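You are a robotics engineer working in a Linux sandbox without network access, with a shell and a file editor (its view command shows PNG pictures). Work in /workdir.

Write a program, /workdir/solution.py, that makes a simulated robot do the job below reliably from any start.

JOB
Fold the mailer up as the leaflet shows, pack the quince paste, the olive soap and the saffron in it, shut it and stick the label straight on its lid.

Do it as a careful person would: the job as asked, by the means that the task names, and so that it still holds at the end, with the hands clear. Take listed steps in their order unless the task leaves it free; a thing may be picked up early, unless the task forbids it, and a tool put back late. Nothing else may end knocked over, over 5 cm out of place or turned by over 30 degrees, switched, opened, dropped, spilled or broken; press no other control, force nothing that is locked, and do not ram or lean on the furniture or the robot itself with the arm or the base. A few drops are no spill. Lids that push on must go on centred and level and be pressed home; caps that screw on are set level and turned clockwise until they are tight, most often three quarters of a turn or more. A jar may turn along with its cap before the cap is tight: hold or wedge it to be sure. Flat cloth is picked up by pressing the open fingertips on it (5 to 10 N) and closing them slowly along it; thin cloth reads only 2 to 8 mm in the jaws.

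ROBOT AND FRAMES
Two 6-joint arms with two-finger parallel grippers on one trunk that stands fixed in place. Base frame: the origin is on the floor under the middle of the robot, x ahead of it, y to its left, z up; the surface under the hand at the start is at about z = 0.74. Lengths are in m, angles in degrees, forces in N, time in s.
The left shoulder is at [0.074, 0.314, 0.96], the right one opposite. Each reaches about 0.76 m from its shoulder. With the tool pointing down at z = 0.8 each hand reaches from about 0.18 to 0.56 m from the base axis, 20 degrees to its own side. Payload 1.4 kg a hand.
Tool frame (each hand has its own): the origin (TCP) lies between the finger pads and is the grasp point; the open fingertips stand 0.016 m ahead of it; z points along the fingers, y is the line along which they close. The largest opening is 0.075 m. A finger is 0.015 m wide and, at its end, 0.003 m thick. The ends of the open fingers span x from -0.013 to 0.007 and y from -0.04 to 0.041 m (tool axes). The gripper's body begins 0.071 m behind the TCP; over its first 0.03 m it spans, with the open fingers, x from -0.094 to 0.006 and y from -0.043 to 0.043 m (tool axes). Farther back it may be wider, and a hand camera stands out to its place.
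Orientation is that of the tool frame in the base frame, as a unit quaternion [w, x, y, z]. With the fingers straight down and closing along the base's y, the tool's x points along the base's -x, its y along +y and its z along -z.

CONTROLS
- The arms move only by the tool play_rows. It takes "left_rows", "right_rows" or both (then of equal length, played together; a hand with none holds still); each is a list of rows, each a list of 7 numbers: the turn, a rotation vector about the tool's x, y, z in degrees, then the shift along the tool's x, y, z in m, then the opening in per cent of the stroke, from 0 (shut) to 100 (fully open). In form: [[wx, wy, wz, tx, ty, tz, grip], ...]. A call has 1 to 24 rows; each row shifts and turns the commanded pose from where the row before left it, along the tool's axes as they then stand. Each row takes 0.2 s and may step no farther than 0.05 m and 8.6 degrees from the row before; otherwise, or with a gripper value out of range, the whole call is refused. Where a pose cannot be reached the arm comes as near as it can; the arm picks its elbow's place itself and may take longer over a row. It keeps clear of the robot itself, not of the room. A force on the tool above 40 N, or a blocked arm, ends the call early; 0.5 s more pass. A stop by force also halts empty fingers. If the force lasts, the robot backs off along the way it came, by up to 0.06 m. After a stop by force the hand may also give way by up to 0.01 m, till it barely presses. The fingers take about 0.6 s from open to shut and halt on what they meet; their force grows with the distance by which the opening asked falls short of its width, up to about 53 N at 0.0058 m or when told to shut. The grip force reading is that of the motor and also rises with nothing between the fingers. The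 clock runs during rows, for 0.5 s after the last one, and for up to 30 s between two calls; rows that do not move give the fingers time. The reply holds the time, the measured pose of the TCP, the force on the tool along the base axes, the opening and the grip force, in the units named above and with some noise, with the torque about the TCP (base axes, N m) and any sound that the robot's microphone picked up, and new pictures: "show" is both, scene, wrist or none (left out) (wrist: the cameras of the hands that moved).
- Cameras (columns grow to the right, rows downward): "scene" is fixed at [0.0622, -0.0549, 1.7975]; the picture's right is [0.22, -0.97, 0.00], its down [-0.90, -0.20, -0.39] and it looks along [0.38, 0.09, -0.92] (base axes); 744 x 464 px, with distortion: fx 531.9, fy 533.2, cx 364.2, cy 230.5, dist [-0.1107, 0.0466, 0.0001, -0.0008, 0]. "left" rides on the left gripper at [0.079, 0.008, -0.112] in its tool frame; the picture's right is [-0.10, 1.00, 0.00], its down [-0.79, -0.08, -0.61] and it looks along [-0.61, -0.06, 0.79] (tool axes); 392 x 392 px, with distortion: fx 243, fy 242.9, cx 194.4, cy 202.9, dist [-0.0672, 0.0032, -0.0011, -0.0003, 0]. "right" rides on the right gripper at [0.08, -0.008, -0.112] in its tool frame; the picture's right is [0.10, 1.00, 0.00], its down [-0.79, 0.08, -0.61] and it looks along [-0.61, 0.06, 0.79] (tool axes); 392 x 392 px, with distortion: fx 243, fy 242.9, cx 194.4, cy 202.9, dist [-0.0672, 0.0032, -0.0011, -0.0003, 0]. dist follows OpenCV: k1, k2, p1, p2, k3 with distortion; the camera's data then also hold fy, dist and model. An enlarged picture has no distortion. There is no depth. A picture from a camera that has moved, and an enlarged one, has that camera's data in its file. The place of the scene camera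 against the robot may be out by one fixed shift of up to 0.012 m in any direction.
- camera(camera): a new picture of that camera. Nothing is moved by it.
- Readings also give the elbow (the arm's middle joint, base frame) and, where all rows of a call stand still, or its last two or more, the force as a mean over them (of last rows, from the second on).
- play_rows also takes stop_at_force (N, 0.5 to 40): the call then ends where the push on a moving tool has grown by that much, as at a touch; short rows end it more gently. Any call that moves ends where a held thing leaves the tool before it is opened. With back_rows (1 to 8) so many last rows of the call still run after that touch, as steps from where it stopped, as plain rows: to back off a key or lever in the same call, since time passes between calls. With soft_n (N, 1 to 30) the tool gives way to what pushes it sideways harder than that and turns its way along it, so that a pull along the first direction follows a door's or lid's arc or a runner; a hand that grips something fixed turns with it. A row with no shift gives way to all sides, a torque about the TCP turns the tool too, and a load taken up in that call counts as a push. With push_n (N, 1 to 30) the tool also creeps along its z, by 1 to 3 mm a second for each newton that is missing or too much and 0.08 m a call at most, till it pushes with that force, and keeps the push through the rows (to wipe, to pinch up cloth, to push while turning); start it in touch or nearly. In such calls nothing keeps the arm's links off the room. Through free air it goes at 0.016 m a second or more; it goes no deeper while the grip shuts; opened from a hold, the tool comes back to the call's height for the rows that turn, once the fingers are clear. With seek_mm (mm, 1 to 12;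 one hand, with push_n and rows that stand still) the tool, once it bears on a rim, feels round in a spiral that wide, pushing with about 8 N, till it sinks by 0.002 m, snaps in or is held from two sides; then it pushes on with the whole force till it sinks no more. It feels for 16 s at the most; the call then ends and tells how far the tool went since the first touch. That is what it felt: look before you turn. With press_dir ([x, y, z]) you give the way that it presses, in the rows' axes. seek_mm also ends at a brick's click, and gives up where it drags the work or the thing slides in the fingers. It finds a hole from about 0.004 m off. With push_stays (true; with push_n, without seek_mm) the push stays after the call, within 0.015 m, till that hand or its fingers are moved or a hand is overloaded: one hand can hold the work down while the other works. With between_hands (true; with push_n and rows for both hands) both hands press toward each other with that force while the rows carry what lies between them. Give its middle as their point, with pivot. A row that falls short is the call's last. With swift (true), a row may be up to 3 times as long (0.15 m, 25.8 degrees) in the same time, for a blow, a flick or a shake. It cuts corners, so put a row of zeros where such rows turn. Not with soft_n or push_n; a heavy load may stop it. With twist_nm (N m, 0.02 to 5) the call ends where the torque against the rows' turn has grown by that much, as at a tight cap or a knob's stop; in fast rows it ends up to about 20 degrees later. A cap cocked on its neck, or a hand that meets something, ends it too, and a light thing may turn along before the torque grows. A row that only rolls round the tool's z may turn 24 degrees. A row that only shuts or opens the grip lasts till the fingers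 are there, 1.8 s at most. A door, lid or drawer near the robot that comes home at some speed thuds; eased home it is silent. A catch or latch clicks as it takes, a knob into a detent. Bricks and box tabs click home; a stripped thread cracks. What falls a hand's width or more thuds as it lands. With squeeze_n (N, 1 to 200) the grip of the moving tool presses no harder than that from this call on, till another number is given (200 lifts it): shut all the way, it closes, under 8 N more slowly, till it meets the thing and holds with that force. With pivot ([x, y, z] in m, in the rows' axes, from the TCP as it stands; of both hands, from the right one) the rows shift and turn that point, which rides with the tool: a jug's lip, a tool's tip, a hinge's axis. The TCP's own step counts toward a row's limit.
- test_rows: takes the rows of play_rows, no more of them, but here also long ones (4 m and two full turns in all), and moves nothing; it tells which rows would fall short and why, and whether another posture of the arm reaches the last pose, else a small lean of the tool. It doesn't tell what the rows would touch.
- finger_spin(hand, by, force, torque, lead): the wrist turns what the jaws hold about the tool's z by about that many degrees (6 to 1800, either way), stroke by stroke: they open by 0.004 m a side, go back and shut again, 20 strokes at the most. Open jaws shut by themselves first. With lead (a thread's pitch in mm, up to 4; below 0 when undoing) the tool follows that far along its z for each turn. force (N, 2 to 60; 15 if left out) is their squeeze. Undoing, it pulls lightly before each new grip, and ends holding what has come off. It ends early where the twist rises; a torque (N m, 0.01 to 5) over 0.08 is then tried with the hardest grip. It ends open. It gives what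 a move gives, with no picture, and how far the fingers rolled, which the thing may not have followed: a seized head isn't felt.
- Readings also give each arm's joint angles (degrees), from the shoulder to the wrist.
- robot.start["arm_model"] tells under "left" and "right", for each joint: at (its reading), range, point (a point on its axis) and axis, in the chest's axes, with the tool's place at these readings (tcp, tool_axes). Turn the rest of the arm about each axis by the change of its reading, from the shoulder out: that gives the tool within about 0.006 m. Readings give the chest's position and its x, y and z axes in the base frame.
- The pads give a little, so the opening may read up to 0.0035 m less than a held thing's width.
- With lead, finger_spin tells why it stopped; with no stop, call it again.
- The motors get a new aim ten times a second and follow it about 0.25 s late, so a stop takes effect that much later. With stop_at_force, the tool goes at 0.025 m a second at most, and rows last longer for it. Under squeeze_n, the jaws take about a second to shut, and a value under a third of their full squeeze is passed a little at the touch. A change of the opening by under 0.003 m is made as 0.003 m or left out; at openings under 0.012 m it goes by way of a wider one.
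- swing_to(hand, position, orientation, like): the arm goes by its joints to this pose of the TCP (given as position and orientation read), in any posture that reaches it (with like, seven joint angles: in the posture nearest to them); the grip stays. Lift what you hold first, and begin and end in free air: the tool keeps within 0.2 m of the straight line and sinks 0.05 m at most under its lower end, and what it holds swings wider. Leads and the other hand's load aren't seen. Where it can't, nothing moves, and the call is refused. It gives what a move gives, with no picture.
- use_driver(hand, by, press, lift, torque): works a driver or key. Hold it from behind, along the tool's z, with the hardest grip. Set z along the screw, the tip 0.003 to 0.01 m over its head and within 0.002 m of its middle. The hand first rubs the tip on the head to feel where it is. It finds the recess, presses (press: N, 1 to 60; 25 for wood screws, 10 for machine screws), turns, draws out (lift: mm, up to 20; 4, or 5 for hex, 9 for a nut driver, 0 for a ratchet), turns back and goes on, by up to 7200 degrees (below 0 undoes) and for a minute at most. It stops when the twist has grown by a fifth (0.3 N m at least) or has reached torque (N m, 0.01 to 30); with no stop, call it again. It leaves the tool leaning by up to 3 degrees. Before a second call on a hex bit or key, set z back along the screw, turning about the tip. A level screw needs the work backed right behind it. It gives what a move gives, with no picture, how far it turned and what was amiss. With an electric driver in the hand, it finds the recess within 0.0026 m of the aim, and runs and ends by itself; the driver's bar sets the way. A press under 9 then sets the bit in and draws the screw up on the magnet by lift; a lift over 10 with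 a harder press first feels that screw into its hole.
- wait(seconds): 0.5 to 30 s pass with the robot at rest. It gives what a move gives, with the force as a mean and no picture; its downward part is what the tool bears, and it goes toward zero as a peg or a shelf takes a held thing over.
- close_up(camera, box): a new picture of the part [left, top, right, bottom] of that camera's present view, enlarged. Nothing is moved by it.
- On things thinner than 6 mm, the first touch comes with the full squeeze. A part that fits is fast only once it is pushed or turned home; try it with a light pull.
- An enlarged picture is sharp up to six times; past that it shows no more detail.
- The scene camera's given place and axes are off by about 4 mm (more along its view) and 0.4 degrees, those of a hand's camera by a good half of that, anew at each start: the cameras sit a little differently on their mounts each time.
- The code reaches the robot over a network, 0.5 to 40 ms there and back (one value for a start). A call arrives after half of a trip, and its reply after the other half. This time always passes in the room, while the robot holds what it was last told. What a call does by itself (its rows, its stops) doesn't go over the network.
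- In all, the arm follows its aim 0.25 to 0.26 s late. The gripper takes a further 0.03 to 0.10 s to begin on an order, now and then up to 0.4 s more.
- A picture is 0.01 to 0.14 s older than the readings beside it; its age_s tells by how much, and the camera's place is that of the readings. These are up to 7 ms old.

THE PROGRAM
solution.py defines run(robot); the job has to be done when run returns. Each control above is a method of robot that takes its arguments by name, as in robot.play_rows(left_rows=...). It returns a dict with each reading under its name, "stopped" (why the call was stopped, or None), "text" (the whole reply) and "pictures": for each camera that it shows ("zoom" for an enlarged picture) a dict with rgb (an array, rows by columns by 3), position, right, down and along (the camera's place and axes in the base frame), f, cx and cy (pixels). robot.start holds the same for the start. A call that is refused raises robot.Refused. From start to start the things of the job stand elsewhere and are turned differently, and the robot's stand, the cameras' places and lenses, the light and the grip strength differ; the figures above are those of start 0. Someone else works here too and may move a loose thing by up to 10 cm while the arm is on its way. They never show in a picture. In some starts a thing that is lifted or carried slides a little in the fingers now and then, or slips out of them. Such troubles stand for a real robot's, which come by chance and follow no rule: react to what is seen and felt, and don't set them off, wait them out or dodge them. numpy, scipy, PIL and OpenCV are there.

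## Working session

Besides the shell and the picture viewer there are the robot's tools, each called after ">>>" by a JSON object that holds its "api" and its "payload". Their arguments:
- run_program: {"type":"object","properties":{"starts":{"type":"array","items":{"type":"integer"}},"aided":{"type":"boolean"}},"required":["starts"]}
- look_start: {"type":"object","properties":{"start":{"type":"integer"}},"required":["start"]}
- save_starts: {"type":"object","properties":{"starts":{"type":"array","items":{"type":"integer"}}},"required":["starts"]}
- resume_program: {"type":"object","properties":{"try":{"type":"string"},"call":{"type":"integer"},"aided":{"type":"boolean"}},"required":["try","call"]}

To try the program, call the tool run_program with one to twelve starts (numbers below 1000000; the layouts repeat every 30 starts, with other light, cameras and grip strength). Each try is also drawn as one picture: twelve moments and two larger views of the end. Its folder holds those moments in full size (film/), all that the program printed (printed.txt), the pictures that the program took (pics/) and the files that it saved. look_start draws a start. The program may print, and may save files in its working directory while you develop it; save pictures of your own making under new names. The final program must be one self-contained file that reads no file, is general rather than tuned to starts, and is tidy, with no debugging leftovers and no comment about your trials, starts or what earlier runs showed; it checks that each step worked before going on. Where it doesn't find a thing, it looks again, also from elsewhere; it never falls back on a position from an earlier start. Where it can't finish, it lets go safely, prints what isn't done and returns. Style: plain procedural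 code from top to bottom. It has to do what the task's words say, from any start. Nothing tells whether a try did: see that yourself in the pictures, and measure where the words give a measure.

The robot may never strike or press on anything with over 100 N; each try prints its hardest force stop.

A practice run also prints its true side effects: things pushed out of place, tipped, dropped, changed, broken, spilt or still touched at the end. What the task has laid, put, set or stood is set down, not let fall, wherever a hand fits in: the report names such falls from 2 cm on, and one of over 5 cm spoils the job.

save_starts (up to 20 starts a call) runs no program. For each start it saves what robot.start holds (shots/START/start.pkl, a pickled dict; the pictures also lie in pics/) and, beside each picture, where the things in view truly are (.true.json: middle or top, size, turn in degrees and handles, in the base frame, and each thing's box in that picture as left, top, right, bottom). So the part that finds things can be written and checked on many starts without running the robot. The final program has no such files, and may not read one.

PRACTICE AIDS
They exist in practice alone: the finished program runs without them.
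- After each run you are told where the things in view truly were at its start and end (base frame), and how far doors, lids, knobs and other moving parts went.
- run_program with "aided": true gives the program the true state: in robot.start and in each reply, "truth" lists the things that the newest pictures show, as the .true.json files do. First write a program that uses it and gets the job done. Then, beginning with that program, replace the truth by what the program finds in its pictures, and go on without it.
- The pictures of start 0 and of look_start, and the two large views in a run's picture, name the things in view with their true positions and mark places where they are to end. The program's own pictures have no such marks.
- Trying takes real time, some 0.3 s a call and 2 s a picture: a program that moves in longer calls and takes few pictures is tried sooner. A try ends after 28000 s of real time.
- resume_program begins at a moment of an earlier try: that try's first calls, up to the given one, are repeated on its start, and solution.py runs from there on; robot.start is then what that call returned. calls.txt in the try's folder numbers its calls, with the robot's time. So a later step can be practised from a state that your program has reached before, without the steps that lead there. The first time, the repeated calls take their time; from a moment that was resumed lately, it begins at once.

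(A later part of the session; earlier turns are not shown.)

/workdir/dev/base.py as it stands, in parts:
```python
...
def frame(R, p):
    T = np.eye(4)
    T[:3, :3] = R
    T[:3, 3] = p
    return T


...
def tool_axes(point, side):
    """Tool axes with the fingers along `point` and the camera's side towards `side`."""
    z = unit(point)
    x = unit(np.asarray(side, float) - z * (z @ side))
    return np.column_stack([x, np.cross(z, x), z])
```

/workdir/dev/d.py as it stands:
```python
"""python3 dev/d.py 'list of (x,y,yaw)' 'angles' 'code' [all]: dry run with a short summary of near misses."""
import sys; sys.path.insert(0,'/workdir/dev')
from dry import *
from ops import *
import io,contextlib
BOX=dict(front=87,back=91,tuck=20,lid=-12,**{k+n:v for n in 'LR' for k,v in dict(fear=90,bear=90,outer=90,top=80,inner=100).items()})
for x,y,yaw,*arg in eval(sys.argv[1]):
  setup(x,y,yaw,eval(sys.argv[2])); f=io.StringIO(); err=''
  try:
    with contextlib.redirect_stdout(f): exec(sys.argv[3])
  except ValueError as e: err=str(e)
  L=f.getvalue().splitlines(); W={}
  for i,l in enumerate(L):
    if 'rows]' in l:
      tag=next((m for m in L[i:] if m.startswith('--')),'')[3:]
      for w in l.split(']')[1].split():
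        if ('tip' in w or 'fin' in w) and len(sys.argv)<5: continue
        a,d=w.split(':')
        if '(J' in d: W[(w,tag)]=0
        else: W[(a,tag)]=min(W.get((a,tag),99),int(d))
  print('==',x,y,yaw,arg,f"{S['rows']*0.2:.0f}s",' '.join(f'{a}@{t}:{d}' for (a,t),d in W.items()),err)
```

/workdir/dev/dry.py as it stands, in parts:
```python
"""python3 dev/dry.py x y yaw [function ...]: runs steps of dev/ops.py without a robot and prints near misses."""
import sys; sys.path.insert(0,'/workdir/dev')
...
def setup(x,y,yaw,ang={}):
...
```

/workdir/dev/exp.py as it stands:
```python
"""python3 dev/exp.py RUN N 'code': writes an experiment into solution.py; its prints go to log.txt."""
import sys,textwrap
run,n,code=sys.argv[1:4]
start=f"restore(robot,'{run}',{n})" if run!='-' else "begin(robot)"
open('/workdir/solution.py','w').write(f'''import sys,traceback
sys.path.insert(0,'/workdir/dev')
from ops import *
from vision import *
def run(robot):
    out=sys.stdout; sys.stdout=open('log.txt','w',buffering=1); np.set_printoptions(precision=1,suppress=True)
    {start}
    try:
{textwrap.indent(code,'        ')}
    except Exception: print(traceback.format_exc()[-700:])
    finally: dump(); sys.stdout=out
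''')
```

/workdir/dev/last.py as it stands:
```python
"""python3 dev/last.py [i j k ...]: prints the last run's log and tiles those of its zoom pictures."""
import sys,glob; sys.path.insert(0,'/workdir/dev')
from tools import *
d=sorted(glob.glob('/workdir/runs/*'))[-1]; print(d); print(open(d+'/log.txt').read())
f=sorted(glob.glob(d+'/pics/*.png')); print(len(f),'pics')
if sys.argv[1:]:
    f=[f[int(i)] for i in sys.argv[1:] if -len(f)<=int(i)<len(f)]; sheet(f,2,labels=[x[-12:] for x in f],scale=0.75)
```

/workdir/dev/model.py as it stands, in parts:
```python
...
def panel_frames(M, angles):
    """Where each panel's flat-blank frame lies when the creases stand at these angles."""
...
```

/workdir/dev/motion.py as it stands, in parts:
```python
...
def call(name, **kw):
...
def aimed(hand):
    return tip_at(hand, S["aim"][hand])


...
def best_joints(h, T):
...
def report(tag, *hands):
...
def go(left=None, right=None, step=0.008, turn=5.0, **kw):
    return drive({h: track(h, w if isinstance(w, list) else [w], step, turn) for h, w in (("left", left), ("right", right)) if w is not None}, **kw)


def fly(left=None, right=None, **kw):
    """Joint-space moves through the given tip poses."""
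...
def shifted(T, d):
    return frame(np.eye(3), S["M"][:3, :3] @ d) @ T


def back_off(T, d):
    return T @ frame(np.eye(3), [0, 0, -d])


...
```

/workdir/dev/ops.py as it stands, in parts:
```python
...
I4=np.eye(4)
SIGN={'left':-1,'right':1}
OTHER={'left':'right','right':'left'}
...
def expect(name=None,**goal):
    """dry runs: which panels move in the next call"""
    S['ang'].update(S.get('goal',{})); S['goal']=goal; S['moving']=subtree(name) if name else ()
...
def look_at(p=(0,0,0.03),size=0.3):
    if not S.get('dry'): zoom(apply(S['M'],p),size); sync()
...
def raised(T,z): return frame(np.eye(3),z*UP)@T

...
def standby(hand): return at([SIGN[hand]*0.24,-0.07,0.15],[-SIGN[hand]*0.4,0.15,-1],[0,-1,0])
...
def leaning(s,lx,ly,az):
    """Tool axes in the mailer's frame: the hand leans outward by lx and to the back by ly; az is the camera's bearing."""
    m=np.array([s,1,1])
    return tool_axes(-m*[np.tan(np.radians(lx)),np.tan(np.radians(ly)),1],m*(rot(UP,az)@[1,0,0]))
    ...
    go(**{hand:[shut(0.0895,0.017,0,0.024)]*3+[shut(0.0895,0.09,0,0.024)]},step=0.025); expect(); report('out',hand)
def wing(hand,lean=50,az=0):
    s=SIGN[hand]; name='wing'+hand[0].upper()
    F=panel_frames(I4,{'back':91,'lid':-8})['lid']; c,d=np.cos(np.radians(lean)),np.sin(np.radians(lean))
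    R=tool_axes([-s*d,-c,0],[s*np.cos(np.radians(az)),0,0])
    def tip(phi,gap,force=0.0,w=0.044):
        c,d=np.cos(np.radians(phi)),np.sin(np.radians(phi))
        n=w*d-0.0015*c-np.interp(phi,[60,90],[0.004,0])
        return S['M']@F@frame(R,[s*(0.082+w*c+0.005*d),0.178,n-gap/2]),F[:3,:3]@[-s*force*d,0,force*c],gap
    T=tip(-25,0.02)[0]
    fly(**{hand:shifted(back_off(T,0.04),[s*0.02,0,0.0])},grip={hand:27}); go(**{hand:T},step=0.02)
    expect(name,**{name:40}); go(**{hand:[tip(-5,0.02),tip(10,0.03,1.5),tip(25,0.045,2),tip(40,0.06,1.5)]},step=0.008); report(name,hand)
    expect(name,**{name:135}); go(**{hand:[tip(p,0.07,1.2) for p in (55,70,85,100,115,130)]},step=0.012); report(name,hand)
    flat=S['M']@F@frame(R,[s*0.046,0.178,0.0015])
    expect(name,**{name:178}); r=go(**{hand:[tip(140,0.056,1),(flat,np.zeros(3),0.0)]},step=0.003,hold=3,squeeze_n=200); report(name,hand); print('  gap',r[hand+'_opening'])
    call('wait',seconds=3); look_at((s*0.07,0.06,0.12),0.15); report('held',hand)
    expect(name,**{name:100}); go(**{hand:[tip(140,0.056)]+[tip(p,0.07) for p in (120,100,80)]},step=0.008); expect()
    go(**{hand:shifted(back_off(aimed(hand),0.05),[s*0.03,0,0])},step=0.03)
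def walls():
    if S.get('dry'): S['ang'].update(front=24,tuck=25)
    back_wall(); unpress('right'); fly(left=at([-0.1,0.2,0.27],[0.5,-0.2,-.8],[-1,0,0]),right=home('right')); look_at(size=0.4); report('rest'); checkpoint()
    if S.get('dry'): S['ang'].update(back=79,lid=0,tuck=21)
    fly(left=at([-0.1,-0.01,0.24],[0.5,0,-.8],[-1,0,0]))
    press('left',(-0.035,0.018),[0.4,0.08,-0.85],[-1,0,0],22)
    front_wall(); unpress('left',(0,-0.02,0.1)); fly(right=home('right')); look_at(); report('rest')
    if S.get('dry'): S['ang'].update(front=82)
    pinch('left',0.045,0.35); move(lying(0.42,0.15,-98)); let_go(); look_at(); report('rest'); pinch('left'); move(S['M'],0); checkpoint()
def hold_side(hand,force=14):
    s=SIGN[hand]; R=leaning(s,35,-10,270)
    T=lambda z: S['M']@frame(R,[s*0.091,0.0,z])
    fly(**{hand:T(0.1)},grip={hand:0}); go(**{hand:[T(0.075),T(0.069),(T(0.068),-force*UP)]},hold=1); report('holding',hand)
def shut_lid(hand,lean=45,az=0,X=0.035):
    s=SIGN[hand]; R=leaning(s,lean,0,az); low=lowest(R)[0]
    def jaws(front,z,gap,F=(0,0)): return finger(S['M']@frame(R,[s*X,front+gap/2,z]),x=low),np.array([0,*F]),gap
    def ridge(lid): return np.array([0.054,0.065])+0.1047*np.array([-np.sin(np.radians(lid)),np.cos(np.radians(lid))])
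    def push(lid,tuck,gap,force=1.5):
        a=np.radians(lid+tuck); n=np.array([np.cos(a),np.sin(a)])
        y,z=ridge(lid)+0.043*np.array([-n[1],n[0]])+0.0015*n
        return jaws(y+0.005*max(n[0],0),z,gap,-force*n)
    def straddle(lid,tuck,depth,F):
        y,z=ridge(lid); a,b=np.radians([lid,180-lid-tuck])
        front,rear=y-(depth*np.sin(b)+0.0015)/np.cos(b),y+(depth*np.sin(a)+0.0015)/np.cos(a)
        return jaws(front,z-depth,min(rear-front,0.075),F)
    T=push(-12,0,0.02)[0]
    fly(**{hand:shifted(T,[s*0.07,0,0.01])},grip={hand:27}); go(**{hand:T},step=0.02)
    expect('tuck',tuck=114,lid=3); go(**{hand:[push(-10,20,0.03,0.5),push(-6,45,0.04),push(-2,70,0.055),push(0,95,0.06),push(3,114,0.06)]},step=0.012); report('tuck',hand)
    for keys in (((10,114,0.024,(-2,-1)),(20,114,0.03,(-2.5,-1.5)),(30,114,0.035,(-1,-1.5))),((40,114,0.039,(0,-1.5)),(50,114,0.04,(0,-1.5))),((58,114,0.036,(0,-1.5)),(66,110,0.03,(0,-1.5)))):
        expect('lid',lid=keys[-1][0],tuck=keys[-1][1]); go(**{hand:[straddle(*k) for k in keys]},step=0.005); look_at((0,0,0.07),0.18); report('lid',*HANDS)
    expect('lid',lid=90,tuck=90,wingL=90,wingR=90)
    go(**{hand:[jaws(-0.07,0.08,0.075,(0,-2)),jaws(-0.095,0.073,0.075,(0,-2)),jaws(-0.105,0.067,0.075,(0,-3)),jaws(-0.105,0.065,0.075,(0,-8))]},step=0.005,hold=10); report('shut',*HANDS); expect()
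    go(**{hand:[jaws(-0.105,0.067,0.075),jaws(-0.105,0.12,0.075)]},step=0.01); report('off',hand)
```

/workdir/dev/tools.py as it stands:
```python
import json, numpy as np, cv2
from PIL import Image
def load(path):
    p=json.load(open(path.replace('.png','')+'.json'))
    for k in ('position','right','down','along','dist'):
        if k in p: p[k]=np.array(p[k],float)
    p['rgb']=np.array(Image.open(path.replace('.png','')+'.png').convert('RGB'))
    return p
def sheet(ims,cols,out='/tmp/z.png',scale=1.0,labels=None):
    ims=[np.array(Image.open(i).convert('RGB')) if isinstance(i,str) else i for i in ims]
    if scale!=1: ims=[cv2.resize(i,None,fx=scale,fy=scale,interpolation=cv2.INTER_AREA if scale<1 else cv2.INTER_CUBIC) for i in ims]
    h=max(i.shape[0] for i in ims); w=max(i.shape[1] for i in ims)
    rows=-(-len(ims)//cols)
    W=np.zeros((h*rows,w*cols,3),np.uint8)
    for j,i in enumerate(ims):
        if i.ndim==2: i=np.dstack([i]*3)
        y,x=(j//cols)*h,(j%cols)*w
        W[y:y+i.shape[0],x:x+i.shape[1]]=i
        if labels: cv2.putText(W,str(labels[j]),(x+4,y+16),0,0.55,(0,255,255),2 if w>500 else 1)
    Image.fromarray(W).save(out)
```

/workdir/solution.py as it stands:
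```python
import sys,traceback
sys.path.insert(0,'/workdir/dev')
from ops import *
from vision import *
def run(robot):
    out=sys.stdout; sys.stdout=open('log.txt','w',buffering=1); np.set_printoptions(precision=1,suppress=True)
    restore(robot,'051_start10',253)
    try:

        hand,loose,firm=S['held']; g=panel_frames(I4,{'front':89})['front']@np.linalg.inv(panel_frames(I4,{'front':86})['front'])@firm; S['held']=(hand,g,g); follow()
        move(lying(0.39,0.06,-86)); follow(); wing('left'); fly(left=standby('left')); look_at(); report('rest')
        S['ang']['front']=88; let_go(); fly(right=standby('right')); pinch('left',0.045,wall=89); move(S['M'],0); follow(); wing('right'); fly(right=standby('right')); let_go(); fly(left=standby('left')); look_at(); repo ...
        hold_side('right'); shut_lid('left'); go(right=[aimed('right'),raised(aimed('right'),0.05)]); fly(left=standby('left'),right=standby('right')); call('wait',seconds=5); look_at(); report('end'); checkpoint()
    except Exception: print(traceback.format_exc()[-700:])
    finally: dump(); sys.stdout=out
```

View /tmp/z.png

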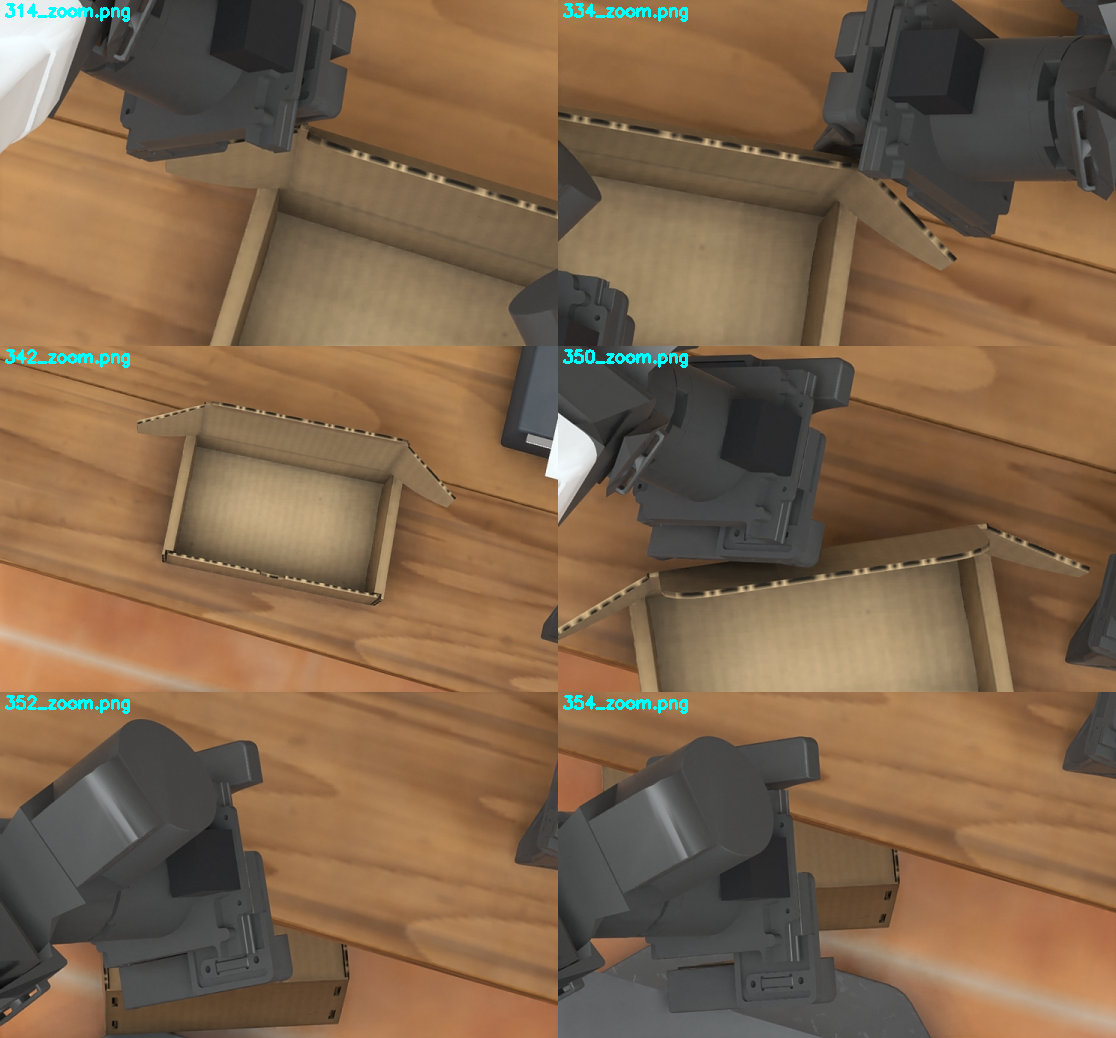

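```bash
cd /workdir && python3 - <<'E'
s=open('dev/ops.py').read()
a=s.index("def wing(hand,lean=50")
b=s.index("def walls():")
new='''def wing(hand,lean=50,az=0):
    s=SIGN[hand]; name='wing'+hand[0].upper(); holder=OTHER[hand]; H=aimed(holder)
    F=panel_frames(I4,{'back':91,'lid':-12})['lid']; c,d=np.cos(np.radians(lean)),np.sin(np.radians(lean))
    R=tool_axes([-s*d,-c,0],[s*np.cos(np.radians(az)),0,0])
    def tip(phi,gap,force=0.0,w=0.047):
        c,d=np.cos(np.radians(phi)),np.sin(np.radians(phi))
        n=w*d+np.interp(phi,[0,20,60,90,140],[-0.005,0.005,0.007,0.008,0.005])
        return S['M']@F@frame(R,[s*(0.0865+w*c+0.0015*d),np.interp(phi,[40,80],[0.166,0.176]),n-gap/2]),F[:3,:3]@[-s*force*d,0,force*c],gap
    T=tip(-25,0.02)[0]
    fly(**{hand:shifted(back_off(T,0.04),[s*0.02,0,0.0])},grip={hand:27}); go(**{hand:T,holder:(H,-16*UP)},step=0.02)
    expect(name,**{name:45}); go(**{hand:[tip(-5,0.02),tip(10,0.03,2),tip(25,0.045,3),tip(45,0.06,3)]},step=0.006); report(name,hand)
    expect(name,**{name:85}); go(**{hand:[tip(p,0.074,2.2) for p in (58,72,85)]},step=0.008); report(name,hand)
    expect(name,**{name:135}); go(**{hand:[tip(p,0.074,1.8) for p in (100,115,130)]},step=0.008); report(name,hand)
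    flat=S['M']@F@frame(R,[s*0.046,0.178,0.005])
    expect(name,**{name:178}); r=go(**{hand:[tip(140,0.056,1),(flat,np.zeros(3),0.0)]},step=0.003,hold=3,squeeze_n=200); report(name,hand); print('  gap',r[hand+'_opening'])
    call('wait',seconds=3); look_at((s*0.07,0.06,0.12),0.15); report('held',hand)
    expect(name,**{name:100}); go(**{hand:[tip(140,0.056)]+[tip(p,0.074) for p in (120,100,80)]},step=0.008); expect()
    go(**{hand:shifted(back_off(aimed(hand),0.05),[s*0.03,0,0]),holder:(H,-8*UP)},step=0.03)
'''
s=s[:a]+new+s[b:]
a=s.index("def hold_side(hand")
b=s.index("def shut_lid(")
new='''def hold_side(hand,force=8):
    s=SIGN[hand]; G=frame(leaning(s,0,-35,90),[s*0.0897,-0.012,0.045]); T=S['M']@G
    fly(**{hand:back_off(T,0.06)},grip={hand:40}); go(**{hand:T},step=0.015); r=go(**{hand:T},grip={hand:0},squeeze_n=200,hold=1); print('  gap',r[hand+'_opening'])
    go(**{hand:(T,-force*UP)}); S['held']=(hand,G,G); report('holding',hand)
def free_side():
    hand,G,_=S['held']; T=aimed(hand)
    go(**{hand:T}); go(**{hand:T},grip={hand:25},hold=1); go(**{hand:back_off(T,0.07)},step=0.025)
'''
s=s[:a]+new+s[b:]
s=s.replace("""look_at((0,0,0.07),0.18); report('lid',*HANDS)
""","""look_at((0,0,0.07),0.18); report('lid',*HANDS)
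        if keys[-1][0]==30: free_side(); report('free',hand)
""").replace("def shut_lid(hand,lean=45,az=0,X=0.035)","def shut_lid(hand,lean=45,az=0,X=0.02)")
open('dev/ops.py','w').write(s)
E
python3 dev/d.py "[(0.39,0.06,w,h,l,a) for w in (-86,) for h in ('left','right') for l,a in ((45,0),(52,0))]" "{**BOX,'wingL':98,'wingR':98}" "hold_side(OTHER[arg[0]]); shut_lid(*arg)" all;  python3 dev/d.py "[(0.39,0.06,-86)]" "BOX" "pinch('left',0.045); wing('right')"
python3 dev/exp.py 051_start10 253 "
hand,loose,firm=S['held']; g=panel_frames(I4,{'front':89})['front']@np.linalg.inv(panel_frames(I4,{'front':86})['front'])@firm; S['held']=(hand,g,g); follow()
move(lying(0.39,0.06,-86)); follow(); wing('left'); fly(left=standby('left')); look_at(); report('rest'); follow(); checkpoint()
S['ang']['front']=88; let_go(); fly(right=standby('right')); pinch('left',0.045,wall=89); move(S['M'],0); follow(); wing('right'); fly(right=standby('right')); follow(); let_go(); fly(left=standby('left')); look_at(); report('rest'); checkpoint()"
```

```text
== 0.39 0.06 -86 ['left', 45, 0] 0s  ('UNREACHABLE fly', 'right', np.float64(0.03127556535110896), array([  60.,   17.,  133.,    8.,  118., -118.]))
== 0.39 0.06 -86 ['left', 52, 0] 0s  ('UNREACHABLE fly', 'right', np.float64(0.03127556535110896), array([  60.,   17.,  133.,    8.,  118., -118.]))
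== 0.39 0.06 -86 ['right', 45, 0] 0s  ('UNREACHABLE fly', 'left', np.float64(0.03606117331361758), array([  50.,    1.,  153.,    3.,  118., -118.]))
== 0.39 0.06 -86 ['right', 52, 0] 0s  ('UNREACHABLE fly', 'left', np.float64(0.03606117331361758), array([  50.,    1.,  153.,    3.,  118., -118.]))
== 0.39 0.06 -86 [] 22s  
```

>>> {"api": "resume_program", "payload": {"try": "051_start10", "call": 253, "aided": true}}

```text
start 10: the program ran to its end; ended at 539 s after 37 calls; force stops 0; side effects: none; picture: runs/053_start10/film.png
truly, at the start (base frame, m): mailer middle [0.517, 0.128, 0.741], turned 13.0 degrees; quince paste middle [0.433, 0.536, 0.749], turned 103.0 degrees; mailer inside top [0.516, 0.132, 0.743], turned 13.0 degrees; olive soap middle [0.586, 0.528, 0.749], turned -175.0 degrees; saffron middle [0.407, -0.254, 0.748], turned -112.0 degrees; label middle [0.505, -0.18, 0.815], turned -90.0 degrees; mailer left inner wall middle [0.325, 0.085, 0.741], turned to 0.0 degrees (shut 90.0, open 0.0); mailer left wall top middle [0.359, 0.092, 0.741], turned to 0.0 degrees (shut 90.0, open 0.0); mailer left lid wing middle [0.376, 0.272, 0.741], turned to 0.0 degrees (shut 90.0, open 0.0); mailer left front ear middle [0.425, 0.02, 0.741], turned to -0.0 degrees (shut 90.0, open 0.0); mailer left back ear middle [0.387, 0.186, 0.741], turned to 0.0 degrees (shut 90.0, open 0.0); mailer left outer wall middle [0.394, 0.1, 0.741], turned to -0.0 degrees (shut 90.0, open 0.0); mailer lid middle [0.479, 0.295, 0.741], turned to -0.0 degrees (shut 90.0, open 0.0); mailer tuck flap middle [0.462, 0.374, 0.741], turned to -0.0 degrees (shut 90.0, open 0.0); mailer back wall middle [0.498, 0.212, 0.741], turned to -0.0 degrees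 (shut 90.0, open 0.0); mailer front wall middle [0.536, 0.044, 0.741], turned to 0.0 degrees (shut 90.0, open 0.0)
truly, at the end (base frame, m): mailer middle [0.382, 0.062, 0.741], turned -86.0 degrees; quince paste middle [0.433, 0.536, 0.749], turned 103.0 degrees; mailer inside top [0.386, 0.062, 0.743], turned -86.0 degrees; olive soap middle [0.586, 0.528, 0.749], turned -175.0 degrees; saffron middle [0.407, -0.254, 0.748], turned -112.0 degrees; label middle [0.505, -0.18, 0.815], turned -90.0 degrees; mailer left wall top middle [0.376, 0.152, 0.807], turned to 81.1 degrees (shut 90.0, open 0.0); mailer right lid wing middle [0.447, -0.039, 0.859], turned to 14.7 degrees (shut 90.0, open 0.0); mailer right wall top middle [0.387, -0.028, 0.807], turned to 79.4 degrees (shut 90.0, open 0.0); mailer left lid wing middle [0.418, 0.143, 0.863], turned to 99.6 degrees (shut 90.0, open 0.0); mailer left outer wall middle [0.376, 0.155, 0.774], turned to 89.6 degrees (shut 90.0, open 0.0); mailer left inner wall middle [0.376, 0.148, 0.776], turned to 98.2 degrees (shut 90.0, open 0.0); mailer right outer wall middle [0.388, -0.031, 0.774], turned to 89.7 degrees (shut 90.0, open 0.0); mailer right inner wall middle [0.387, -0.024, 0.776], turned to 99.8 degrees (shut 90.0, open 0.0); label feeder middle [0.546, -0.18, 0.777], turned -90.0 degrees; mailer front wall middle [0.328, 0.059, 0.774], turned to 90.2 degrees (shut 90.0, open 0.0)
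truly, parts that move: mailer left inner wall turns from 90 (shut) to 0 (open) degrees: 0 at the start, 0 to 98.3 on the way, 98.2 at the end; mailer left wall top turns from 90 (shut) to 0 (open) degrees: 0 at the start, 0 to 81.1 on the way, 81.1 at the end; mailer left lid wing turns from 90 (shut) to 0 (open) degrees: 0 at the start, 0 to 172 on the way, 99.6 at the end; mailer left front ear turns from 90 (shut) to 0 (open) degrees: -0 at the start, -0 to 89.5 on the way, 89.5 at the end; mailer left back ear turns from 90 (shut) to 0 (open) degrees: 0 at the start, 0 to 89.5 on the way, 89.5 at the end; mailer left outer wall turns from 90 (shut) to 0 (open) degrees: -0 at the start, -0 to 89.7 on the way, 89.6 at the end; mailer lid turns from 90 (shut) to 0 (open) degrees: -0 at the start, -15.8 to -0 on the way, -13.1 at the end; mailer tuck flap turns from 90 (shut) to 0 (open) degrees: -0 at the start, -0 to 19.5 on the way, 13.9 at the end
```

```bash
cd /workdir && python3 dev/last.py 1 5 | sed -E 's/(fear|bear|inner|outer|top)[LR]:[0-9]* ?//g'
```

```text
/workdir/runs/053_start10
  follow err [1.3 0.9] 1.0
254 moved |r p[47, -54, 36] e[2, 1, 0] F[-2, 0, 10] |M [376, 65, 742] -87 t0 back:90 front:89 lid:-13 
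  follow err [4.8 3.4] 1.0
257 wingL |l p[-117, 49, 114] e[4, -4, 0] F[-4, 8, -2] |M [376, 65, 743] -87 t2 back:91 front:91 lid:-5 wingL:52
258 wingL |l p[-88, 46, 125] e[4, -1, 0] F[-3, 7, -1] |M [376, 65, 743] -87 t1 front:90 lid:-11 tuck:20 wingL:94
259 wingL |l p[-53, 63, 122] e[4, 4, 0] F[-2, -7, 0] |M [376, 65, 741] -87 t0 back:90 front:89 lid:-16 tuck:20 wingL:132
260 wingL |l p[-49, 61, 124] e[-3, 2, 0] F[-4, -4, 1] |M [377, 64, 742] -87 t0 back:90 front:89 lid:-11 tuck:9 wingL:172
  gap 0.0073
262 held |l p[-47, 62, 124] e[-4, 1, 0] F[-4, -3, 1] |M [377, 64, 742] -87 t0 back:90 front:89 lid:-11 tuck:9 wingL:172
266 rest |M [377, 64, 742] -87 t0 back:90 front:89 lid:-13 
  follow err [3.9 2.5] 0.8
checkpoint 266
  gap 0.0021
274 moved |l p[-45, -55, 34] e[0, 0, -2] F[1, -2, 10] |M [378, 64, 742] -87 t0 back:90 front:89 lid:-13 wingL:100
  follow err [3.4 1.2] 0.8
277 wingR |r p[119, 45, 115] e[-2, -8, 1] F[1, 6, -2] |M [378, 64, 744] -87 t2 front:91 wingR:47
278 wingR |r p[86, 44, 128] e[-6, -3, 4] F[0, 4, 0] |M [378, 64, 743] -87 t2 front:90 lid:-12 wingR:19
279 wingR |r p[55, 67, 125] e[-2, 8, 3] F[2, -6, 0] |M [378, 64, 743] -87 t1 front:90 lid:-12 tuck:19 wingR:19
280 wingR |r p[51, 62, 123] e[5, 3, -1] F[2, -2, 0] |M [378, 64, 743] -87 t2 front:91 lid:-13 tuck:4 wingR:6
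  gap 0.0021
282 held |r p[56, 64, 123] e[5, 4, 0] F[2, -3, 0] |M [378, 65, 743] -86 t2 back:91 front:91 lid:-13 tuck:4 wingR:6
  follow err [5.4 1.8] -0.2
290 rest |M [382, 62, 741] -86 t0 wingL:100 wingR:15
checkpoint 290

5 pics
```

```bash
cd /workdir && python3 - <<'E'
s=open('dev/ops.py').read()
s=s.replace("def tip(phi,gap,force=0.0,w=0.047):\n        c,d=np.cos(np.radians(phi)),np.sin(np.radians(phi))\n        n=w*d+np.interp(phi,[0,20,60,90,140],[-0.005,0.005,0.007,0.008,0.005])",
"def tip(phi,gap,force=0.0):\n        c,d=np.cos(np.radians(phi)),np.sin(np.radians(phi)); w=np.interp(phi,[20,50],[0.046,0.042])\n        n=w*d+np.interp(phi,[0,20,50,90,140],[-0.005,0.004,0.002,0.001,0.004])")
s=s.replace("tip(25,0.045,3),tip(45,0.06,3)]","tip(25,0.045,3),tip(45,0.06,2.5)]").replace("tip(p,0.074,2.2) for p in (58,72,85)","tip(p,0.07,1.9) for p in (58,72,85)").replace("tip(p,0.074,1.8) for p in (100,115,130)","tip(p,0.07,1.6) for p in (100,115,130)").replace("[tip(p,0.074) for p in (120,100,80)]","[tip(p,0.07) for p in (120,100,80)]")
s=s.replace("leaning(s,0,-35,90),[s*0.0897,-0.012,0.045]","leaning(s,0,-45,270),[s*0.0897,-0.022,0.048]")
s=s.replace("(((10,114,0.024,(-2,-1)),(20,114,0.03,(-2.5,-1.5)),(30,114,0.035,(-1,-1.5))),((40,","(((10,114,0.024,(-2,-1)),(22,114,0.03,(-2,-1.5))),((30,114,0.035,(-1,-1.5)),(40,").replace("if keys[-1][0]==30:","if keys[-1][0]==22:")
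open('dev/ops.py','w').write(s)
E
grep -c "0.046,0.042" dev/ops.py
python3 dev/d.py "[(0.39,0.06,w,h,l,a) for w in (-86,) for h in ('left','right') for l,a in ((45,0),(52,0))]" "{**BOX,'wingL':98,'wingR':98}" "hold_side(OTHER[arg[0]]); shut_lid(*arg)" all
python3 - <<'E'
import json,glob
for k in (0,10,15):
    T=json.load(open(glob.glob(f'/workdir/shots/{k}/pics/*scene*.true.json')[0]))
    T=T if isinstance(T,list) else T.get('things',T)
    for t in T:
        if k==10 and not t['name'].startswith('mailer ') or k==10 and 'inside' in t['name']: print(t)
E
```

```text
1
== 0.39 0.06 -86 ['left', 45, 0] 30s r.cam/plate@holding:-17 r.stick/plate@holding:0 r.tip1/topR@holding:-4 r.tip1/innerR@holding:-4 r.tip-1/outerR@holding:-4 r.tip-1/topR@holding:-4 r.tip1/topR@tuck:-4 r.tip1/innerR@tuck:-4 r.tip-1/outerR@tuck:-4 r.tip-1/topR@tuck:-4 l.tip1/lid@tuck:-3 r.tip1/topR@lid:-4 r.tip1/innerR@lid:-4 r.tip-1/outerR@lid:-4 r.tip-1/topR@lid:-4 r.tip1/topR@free:-4 r.tip1/innerR@free:-4 r.tip-1/outerR@free:-4 r.tip-1/topR@free:-4 r.cam/plate@free:-22 r.stick/plate@free:-6 r.stick/plate@lid:-6 r.cam/plate@lid:-22 r.stick/plate@shut:-6 r.cam/plate@shut:-22 r.stick/plate@off:-6 r.cam/plate@off:-22 
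== 0.39 0.06 -86 ['left', 52, 0] 30s r.cam/plate@holding:-17 r.stick/plate@holding:0 r.tip1/topR@holding:-4 r.tip1/innerR@holding:-4 r.tip-1/outerR@holding:-4 r.tip-1/topR@holding:-4 r.tip1/topR@tuck:-4 r.tip1/innerR@tuck:-4 r.tip-1/outerR@tuck:-4 r.tip-1/topR@tuck:-4 l.tip1/lid@tuck:-3 r.tip1/topR@lid:-4 r.tip1/innerR@lid:-4 r.tip-1/outerR@lid:-4 r.tip-1/topR@lid:-4 r.tip1/topR@free:-4 r.tip1/innerR@free:-4 r.tip-1/outerR@free:-4 r.tip-1/topR@free:-4 r.cam/plate@free:-22 r.stick/plate@free:-6 r.stick/plate@lid:-6 r.cam/plate@lid:-22 r.stick/plate@shut:-6 r.cam/plate@shut:-22 r.stick/plate@off:-6 r.cam/plate@off:-22 
== 0.39 0.06 -86 ['right', 45, 0] 29s l.stick/plate@holding:-12 l.cam/plate@holding:-21 l.tip1/outerL@holding:-4 l.tip1/topL@holding:-4 l.tip-1/topL@holding:-4 l.tip-1/innerL@holding:-4 l.tip1/outerL@tuck:-4 l.tip1/topL@tuck:-4 l.tip-1/topL@tuck:-4 l.tip-1/innerL@tuck:-4 r.tip-1/lid@tuck:-3 l.tip1/outerL@lid:-4 l.tip1/topL@lid:-4 l.tip-1/topL@lid:-4 l.tip-1/innerL@lid:-4 l.tip1/outerL@free:-4 l.tip1/topL@free:-4 l.tip-1/topL@free:-4 l.tip-1/innerL@free:-4 l.stick/plate@free:-13 l.cam/plate@free:-22 l.stick/plate@lid:-13 l.cam/plate@lid:-22 l.stick/plate@shut:-13 l.cam/plate@shut:-22 l.stick/plate@off:-13 l.cam/plate@off:-22 
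== 0.39 0.06 -86 ['right', 52, 0] 29s l.stick/plate@holding:-12 l.cam/plate@holding:-21 l.tip1/outerL@holding:-4 l.tip1/topL@holding:-4 l.tip-1/topL@holding:-4 l.tip-1/innerL@holding:-4 l.tip1/outerL@tuck:-4 l.tip1/topL@tuck:-4 l.tip-1/topL@tuck:-4 l.tip-1/innerL@tuck:-4 r.tip-1/lid@tuck:-3 l.tip1/outerL@lid:-4 l.tip1/topL@lid:-4 l.tip-1/topL@lid:-4 l.tip-1/innerL@lid:-4 l.tip1/outerL@free:-4 l.tip1/topL@free:-4 l.tip-1/topL@free:-4 l.tip-1/innerL@free:-4 l.stick/plate@free:-13 l.cam/plate@free:-22 l.stick/plate@lid:-13 l.cam/plate@lid:-22 l.stick/plate@shut:-13 l.cam/plate@shut:-22 l.stick/plate@off:-13 l.cam/plate@off:-22 
{'name': 'mailer', 'centre': [0.517, 0.128, 0.741], 'size': [0.186, 0.108, 0.003], 'yaw': 13.0, 'tilt': 0, 'foot_top_z': [0.74, 0.743], 'box': [369, 211, 413, 283]}
{'name': 'quince paste', 'centre': [0.433, 0.536, 0.749], 'size': [0.075, 0.048, 0.018], 'yaw': 103.0, 'tilt': 0, 'foot_top_z': [0.74, 0.758], 'box': [217, 224, 248, 244]}
{'name': 'mailer inside', 'top': [0.516, 0.132, 0.743], 'size': [0.142, 0.081], 'yaw': 13.0}
{'name': 'olive soap', 'centre': [0.586, 0.528, 0.749], 'size': [0.06, 0.04, 0.018], 'yaw': -175.0, 'tilt': 0, 'foot_top_z': [0.74, 0.758], 'box': [244, 170, 265, 195]}
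{'name': 'saffron', 'centre': [0.407, -0.254, 0.748], 'size': [0.052, 0.036, 0.017], 'yaw': -112.0, 'tilt': 0, 'foot_top_z': [0.74, 0.757], 'box': [512, 314, 537, 338]}
{'name': 'label', 'centre': [0.505, -0.18, 0.815], 'size': [0.056, 0.084, 0.0], 'yaw': -90.0, 'tilt': 0, 'foot_top_z': [0.814, 0.816], 'box': [497, 257, 526, 296]}
```

```bash
cd /workdir
cat > /tmp/g.py <<'E'
import sys; sys.path.insert(0,'/workdir/dev')
from dry import *
from ops import *
import json,glob
setup(0.42,0.06,-86)
def things(k):
    out={}
    for f in glob.glob(f'/workdir/shots/{k}/pics/*.true.json'):
        T=json.load(open(f)); T=T if isinstance(T,list) else T.get('things',T)
        for t in T: out[t['name']]=t
    return out
if __name__=='__main__':
  for k in range(30):
    T=things(k); s=f"{k:2d} M{T['mailer']['centre'][:2]} {T['mailer']['yaw']:.0f} "
    for name,hand in (('quince paste','left'),('olive soap','left'),('saffron','right')):
        t=T.get(name)
        if not t: s+=' ??'; continue
        c=np.array(t['centre']); res=[]
        for across in (0,90):
            best=None
            for lean in range(0,61,5):
                for d in (0,180):
                    u=rot(UP,t['yaw']+across+d)@[1,0,0]; R=tool_axes(u*np.tan(np.radians(lean))-UP,-u)
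                    if all((lambda q,m:m<1e-3 and q[2]>24)(*best_joints(hand,frame(R,[*c[:2],z]))) for z in (0.746,0.79)): best=lean
                if best is not None: break
            res.append(best)
        s+=f" |{name[0]} {c[0]:.2f},{c[1]:.2f},{t['yaw']:.0f} {res}"
    l=T.get('label'); print(s, l and (l['centre'][:2],l['yaw']), {tuple(T[n]['size']) for n in ('quince paste','olive soap','saffron') if n in T}-{(0.075,0.048,0.018),(0.06,0.04,0.018),(0.052,0.036,0.017)} or '')
E
python3 /tmp/g.py
```

```text
 0 M[0.369, 0.075] -60  |q 0.47,0.50,112 [0, 0] |o 0.62,0.39,-141 [25, 35] |s 0.46,-0.21,3 [0, 0] ([0.535, -0.246], -104.0) 
 1 M[0.395, 0.126] -77  |q 0.31,0.43,76 [0, 0] |o 0.46,0.45,165 [0, 0] |s 0.42,-0.29,39 [0, 0] ([0.525, -0.192], -91.0) 
 2 M[0.399, 0.12] -80  |q 0.58,0.34,77 [0, 10] |o 0.40,0.44,170 [0, 0] |s 0.29,-0.08,166 [0, 0] ([0.568, -0.28], -63.0) 
 3 M[0.426, 0.11] -88  |q 0.65,0.28,179 [25, None] |o 0.44,0.50,53 [0, 0] |s 0.40,-0.26,33 [0, 0] ([0.534, -0.229], -91.0) 
 4 M[0.353, 0.155] -87  |q 0.46,0.59,134 [0, 5] |o 0.69,0.49,-177 [40, None] |s 0.42,-0.21,-7 [0, 0] ([0.507, -0.228], -84.0) 
 5 M[0.45, 0.131] -75  |q 0.45,0.40,-35 [0, 0] |o 0.31,0.34,73 [0, 0] |s 0.47,-0.23,127 [0, 0] ([0.622, -0.203], -125.0) 
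 6 M[0.375, 0.099] -94  |q 0.38,0.47,48 [0, 0] |o 0.54,0.48,96 [0, 10] |s 0.35,-0.19,175 [0, 0] ([0.565, -0.252], -50.0) 
 7 M[0.353, 0.085] -142  |q 0.30,0.40,37 [0, 0] |o 0.28,0.49,162 [0, 0] |s 0.32,-0.18,162 [0, 0] ([0.498, -0.23], -95.0) 
 8 M[0.426, 0.04] -146  |q 0.49,0.39,-111 [0, 0] |o 0.39,0.23,-50 [0, 0] |s 0.46,-0.37,71 [0, 0] ([0.528, -0.358], -87.0) 
 9 M[0.316, 0.094] -98  |q 0.29,0.39,115 [0, 0] |o 0.53,0.37,-94 [0, 0] |s 0.37,-0.19,154 [0, 0] ([0.496, -0.203], -109.0) 
10 M[0.517, 0.128] 13  |q 0.43,0.54,103 [0, 0] |o 0.59,0.53,-175 [25, None] |s 0.41,-0.25,-112 [0, 0] ([0.505, -0.18], -90.0) 
11 M[0.425, 0.13] 136  |q 0.52,0.44,110 [0, 0] |o 0.34,0.37,-62 [0, 0] |s 0.43,-0.28,112 [0, 0] ([0.59, -0.222], -112.0) 
12 M[0.473, 0.106] -109  |q 0.40,0.33,9 [0, 0] |o 0.69,0.34,132 [55, 45] |s 0.43,-0.28,-123 [0, 0] ([0.624, -0.209], -103.0) 
13 M[0.45, 0.16] -136  |q 0.42,0.51,-128 [0, 0] |o 0.41,0.39,118 [0, 0] |s 0.28,-0.30,-97 [0, 0] ([0.572, -0.291], -78.0) 
14 M[0.509, 0.035] -157  |q 0.43,0.25,-124 [0, 0] |o 0.58,0.30,-40 [10, 10] |s 0.33,-0.20,109 [0, 0] ([0.419, -0.346], -72.0) 
15 M[0.408, -0.028] -9  |q 0.33,0.42,145 [0, 0] |o 0.26,0.28,-21 [0, 0] |s 0.27,-0.20,-16 [0, 0] ([0.398, -0.232], -119.0) 
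16 M[0.424, 0.078] -98  |q 0.35,0.53,-54 [0, 0] |o 0.51,0.41,-149 [0, 0] |s 0.61,-0.17,-33 [25, 25] ([0.413, -0.236], -74.0) 
17 M[0.448, 0.041] -90  |q 0.47,0.47,80 [0, 0] |o 0.56,0.32,-5 [10, 0] |s 0.64,-0.16,13 [25, None] ([0.539, -0.303], -65.0) 
18 M[0.389, 0.11] -113  |q 0.39,0.38,5 [0, 0] |o 0.58,0.37,-111 [0, 15] |s 0.28,-0.17,-94 [0, 0] ([0.488, -0.302], -61.0) 
19 M[0.445, 0.057] -102  |q 0.46,0.40,-130 [0, 0] |o 0.69,0.20,-26 [40, None] |s 0.70,-0.12,51 [55, None] ([0.513, -0.293], -74.0) 
20 M[0.425, 0.083] -74  |q 0.51,0.51,19 [5, 0] |o 0.65,0.37,179 [25, None] |s 0.45,-0.23,137 [0, 0] ([0.552, -0.162], -125.0) 
21 M[0.407, 0.077] -107  |q 0.58,0.26,-57 [10, 10] |o 0.44,0.37,-78 [0, 0] |s 0.36,-0.28,75 [0, 0] ([0.602, -0.193], -57.0) 
22 M[0.474, 0.163] 141  |q 0.41,0.43,112 [0, 0] |o 0.52,0.50,166 [5, 5] |s 0.47,-0.16,-166 [0, 0] ([0.617, -0.183], -106.0) 
23 M[0.469, 0.084] 78  |q 0.36,0.50,-158 [0, 0] |o 0.33,0.38,-135 [0, 0] |s 0.30,-0.18,-117 [0, 0] ([0.508, -0.225], -81.0) 
24 M[0.418, 0.114] -126  |q 0.33,0.29,-84 [0, 0] |o 0.48,0.40,9 [0, 0] |s 0.33,-0.28,58 [0, 0] ([0.508, -0.248], -110.0) 
25 M[0.35, 0.046] -58  |q 0.22,0.32,-96 [0, 0] |o 0.45,0.32,20 [0, 0] |s 0.39,-0.24,13 [0, 0] ([0.53, -0.228], -73.0) 
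26 M[0.463, -0.032] -94  |q 0.43,0.30,-39 [0, 0] |o 0.68,0.24,-159 [35, None] |s 0.58,-0.21,-109 [0, 15] ([0.571, -0.328], -115.0) 
27 M[0.366, 0.163] 3  |q 0.34,0.50,130 [0, 0] |o 0.50,0.48,-92 [0, 0] |s 0.26,-0.00,-96 [0, 0] ([0.476, -0.173], -111.0) 
28 M[0.433, 0.012] -95  |q 0.45,0.29,173 [0, 0] |o 0.54,0.35,-106 [0, 5] |s 0.36,-0.37,-146 [0, 0] ([0.524, -0.251], -105.0) 
29 M[0.313, 0.126] -91  |q 0.50,0.34,84 [0, 0] |o 0.36,0.44,100 [0, 0] |s 0.36,-0.17,60 [0, 0] ([0.568, -0.162], -91.0) 
```

```bash
cd /workdir && cat >> dev/ops.py <<'E'
GOODS={'olive soap':(0.06,0.04,0.018),'quince paste':(0.075,0.048,0.018),'saffron':(0.052,0.036,0.017)}
def true_thing(name):
    t=next(t for t in S['truth'] if t['name']==name)
    return S['gauge']@frame(rot(UP,t['yaw']),[*t['centre'][:2],TABLE])
def carton_grip(turn,lean):
    """Tip pose in the frame of a carton's foot: the hand leans by lean and points along the bearing turn."""
    u=rot(UP,turn)@[1,0,0]; d=np.sin(np.radians(lean))
    return frame(tool_axes(u*np.tan(np.radians(lean))-UP,-u),0.006*d*u+(0.004+0.006*d)*UP)
def pick(hand,C,G,width):
    T=C@G
    fly(**{hand:raised(T,0.05)},grip={hand:min(width+0.025,0.075)/0.00075}); go(**{hand:T},step=0.012,hold=1)
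    r=go(**{hand:T},grip={hand:(width-0.004)/0.00075},squeeze_n=7,hold=2); print('  gap',r[hand+'_opening'],r[hand+'_grasp_force']); report('gripped',hand)
    r=go(**{hand:raised(T,0.11)},step=0.02,hold=3); print('  gap',r[hand+'_opening'],r[hand+'_ft_force'])
def stow(hand,G,turn,width,xs):
    spot=lambda x,z: S['M']@frame(rot(UP,turn),[x,0.006,0.0015+z])@G
    fly(**{hand:spot(xs[0],0.11)}); go(**{hand:[spot(xs[0],0.02)]},step=0.02)
    go(**{hand:[spot(xs[0],0.002),spot(xs[-1],0.002),spot(xs[-1],0.0)]},step=0.004,hold=1); report('down',hand)
    go(**{hand:aimed(hand)},grip={hand:(width+0.006)/0.00075},hold=1); go(**{hand:spot(xs[-1],0.11)},step=0.02)
def pack():
    for name,hand,xs,across,lean in (('olive soap','left',(-0.032,),0,28),('quince paste','left',(0.026,0.002),0,28),('saffron','right',(0.052,0.045),90,15)):
        C=S['things'][name]; width=GOODS[name][0 if across else 1]
        turn=next(t for t in (across,across+180) if all(best_joints(hand,raised(C@carton_grip(t,lean),z))[1]<1e-3 for z in (0,0.11)))
        G=carton_grip(turn,lean); pick(hand,C,G,width); stow(hand,G,90+across-turn,width,xs)
        if name!='olive soap': fly(**{hand:standby(hand)})
        look_at(); report(name)
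        if not S.get('dry'): print([(t['name'],(np.linalg.inv(S['M'])@true_thing(t['name']))[:2,3]*1000,t['yaw'],t['tilt']) for t in S['truth'] if t['name'] in GOODS])
E
python3 - <<'E'
s=open('/workdir/dev/ops.py').read()
s=s.replace("leaning(s,0,-45,270),[s*0.0897,-0.022,0.048]","leaning(s,0,-40,270),[s*0.0897,-0.022,0.048]").replace("fly(**{hand:back_off(T,0.06)},grip={hand:40})","fly(**{hand:raised(T,0.05)},grip={hand:40})").replace("go(**{hand:T},grip={hand:25},hold=1); go(**{hand:back_off(T,0.07)},step=0.025)","go(**{hand:T},grip={hand:25},hold=1); go(**{hand:[shifted(T,[0,-0.015,0.035]),shifted(T,[SIGN[hand]*0.06,-0.015,0.04])]},step=0.025)")
open('/workdir/dev/ops.py','w').write(s)
E
python3 dev/d.py "[(x,y,w,l) for x,y,w in ((0.41,0.06,-86),(0.42,0.04,-84),(0.41,0.04,-88)) for l in (50,)]" "BOX" "
S['things']={'olive soap':lying(.586,.528,-175),'quince paste':lying(.433,.536,103),'saffron':lying(.407,-.254,-112)}
pack(); pinch('left',0.045); wing('right'); fly(right=standby('right')); let_go(); fly(left=standby('left')); hold_side('right'); wing('left'); shut_lid('left',*arg)"
```

```text
== 0.41 0.06 -86 [50] 131s l.body/tuck@down:-16 l.body/tuck@gripped:2 r.body/feeder@gripped:12 r.body/tuck@down:-1 r.wrist/tuck@down:-4 r.wrist/tuck@saffron:-3 r.body/tuck@saffron:3 r:51..87(J3)@wingR:0 r.cam/feeder@wingR:13 r:71..81(J3)@wingR:0 l:55..85(J3)@wingL:0 
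== 0.42 0.04 -84 [50] 65s l.body/tuck@down:-8 l.body/tuck@gripped:1 r.body/feeder@gripped:12 r.body/tuck@down:-1 r.wrist/tuck@down:-5 r.wrist/tuck@saffron:-4 r.body/tuck@saffron:3 ('UNREACHABLE fly', 'right', np.float64(0.012128476870368377), array([  7.,  79.,   7.,  88.,  40., -87.]))
== 0.41 0.04 -88 [50] 131s l.body/tuck@down:-7 l.body/tuck@gripped:2 r.body/feeder@gripped:12 r.body/tuck@down:-2 r.wrist/tuck@down:-4 r.wrist/tuck@saffron:-3 r.body/tuck@saffron:3 r:50..82(J3)@wingR:0 r.cam/feeder@wingR:13 l:54..85(J3)@wingL:0 l:70..80(J3)@wingL:0 
```

```bash
cd /workdir && python3 - <<'E'
s=open('/workdir/dev/ops.py').read()
s=s.replace("fly(**{hand:spot(xs[0],0.11)}); go(**{hand:[spot(xs[0],0.02)]},step=0.02)","above=shifted(spot(xs[0],0.085),[0,-0.006,0]); before=shifted(above,[SIGN[hand]*0.03,-0.045,0.01])\n    fly(**{hand:before}); go(**{hand:[above,spot(xs[0],0.02)]},step=0.02)")
s=s.replace("go(**{hand:spot(xs[-1],0.11)},step=0.02)","go(**{hand:[spot(xs[-1],0.075),before]},step=0.02)")
open('/workdir/dev/ops.py','w').write(s)
E
python3 dev/d.py "[(0.40,0.10,-92),(0.40,0.08,-88)]" "BOX" "
S['things']={'olive soap':lying(.586,.528,-175),'quince paste':lying(.433,.536,103),'saffron':lying(.407,-.254,-112)}
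pack(); pinch('left',0.045); wing('right')"
python3 dev/d.py "[(0.40,0.04,-82,50),(0.40,0.02,-82,50),(0.41,0.02,-78,50),(0.395,0.05,-82,50)]" "{**BOX,'wingR':98}" "hold_side('right'); wing('left'); shut_lid('left',*arg)"
```

```text
== 0.4 0.1 -92 [] 81s r.body/feeder@gripped:12 r.wrist/tuck@down:-1 r.wrist/tuck@saffron:-1 
== 0.4 0.08 -88 [] 82s l.body/tuck@down:-3 r.body/feeder@gripped:12 r.wrist/tuck@down:-3 r.wrist/tuck@saffron:-2 r.cam/feeder@wingR:14 
== 0.4 0.04 -82 [50] 43s  
== 0.4 0.02 -82 [50] 43s  
== 0.41 0.02 -78 [50] 43s  
== 0.395 0.05 -82 [50] 43s  
```

```bash
cd /workdir && sed -i 's/spot=lambda x,z: S\[.M.\]@frame(rot(UP,turn),\[x,0.006,0.0015+z\])@G/spot=lambda x,z: S["M"]@frame(rot(UP,turn),[x,0.004 if hand=="left" else 0.0,0.0015+z])@G/' dev/ops.py && python3 dev/exp.py 051_start10 253 "
hand,loose,firm=S['held']; g=panel_frames(I4,{'front':89})['front']@np.linalg.inv(panel_frames(I4,{'front':86})['front'])@firm; S['held']=(hand,g,g); follow()
move(lying(0.40,0.10,-92)); let_go(); fly(right=parked('right'),left=parked('left')); look('scene'); sync(); S['things']={n:true_thing(n) for n in GOODS}
pack(); checkpoint()
S['ang']['front']=88; pinch('left',0.045,wall=89); move(S['M'],0); follow(); wing('right'); fly(right=standby('right')); move(lying(0.40,0.04,-82)); follow(); let_go(); fly(left=standby('left')); look_at(); report('rest'); checkpoint()
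hold_side('right'); wing('left'); look_at(); report('rest'); checkpoint(); shut_lid('left',50); fly(left=standby('left'),right=standby('right')); call('wait',seconds=5); look_at(); report('end'); checkpoint()"
```

```text
(no output)
```

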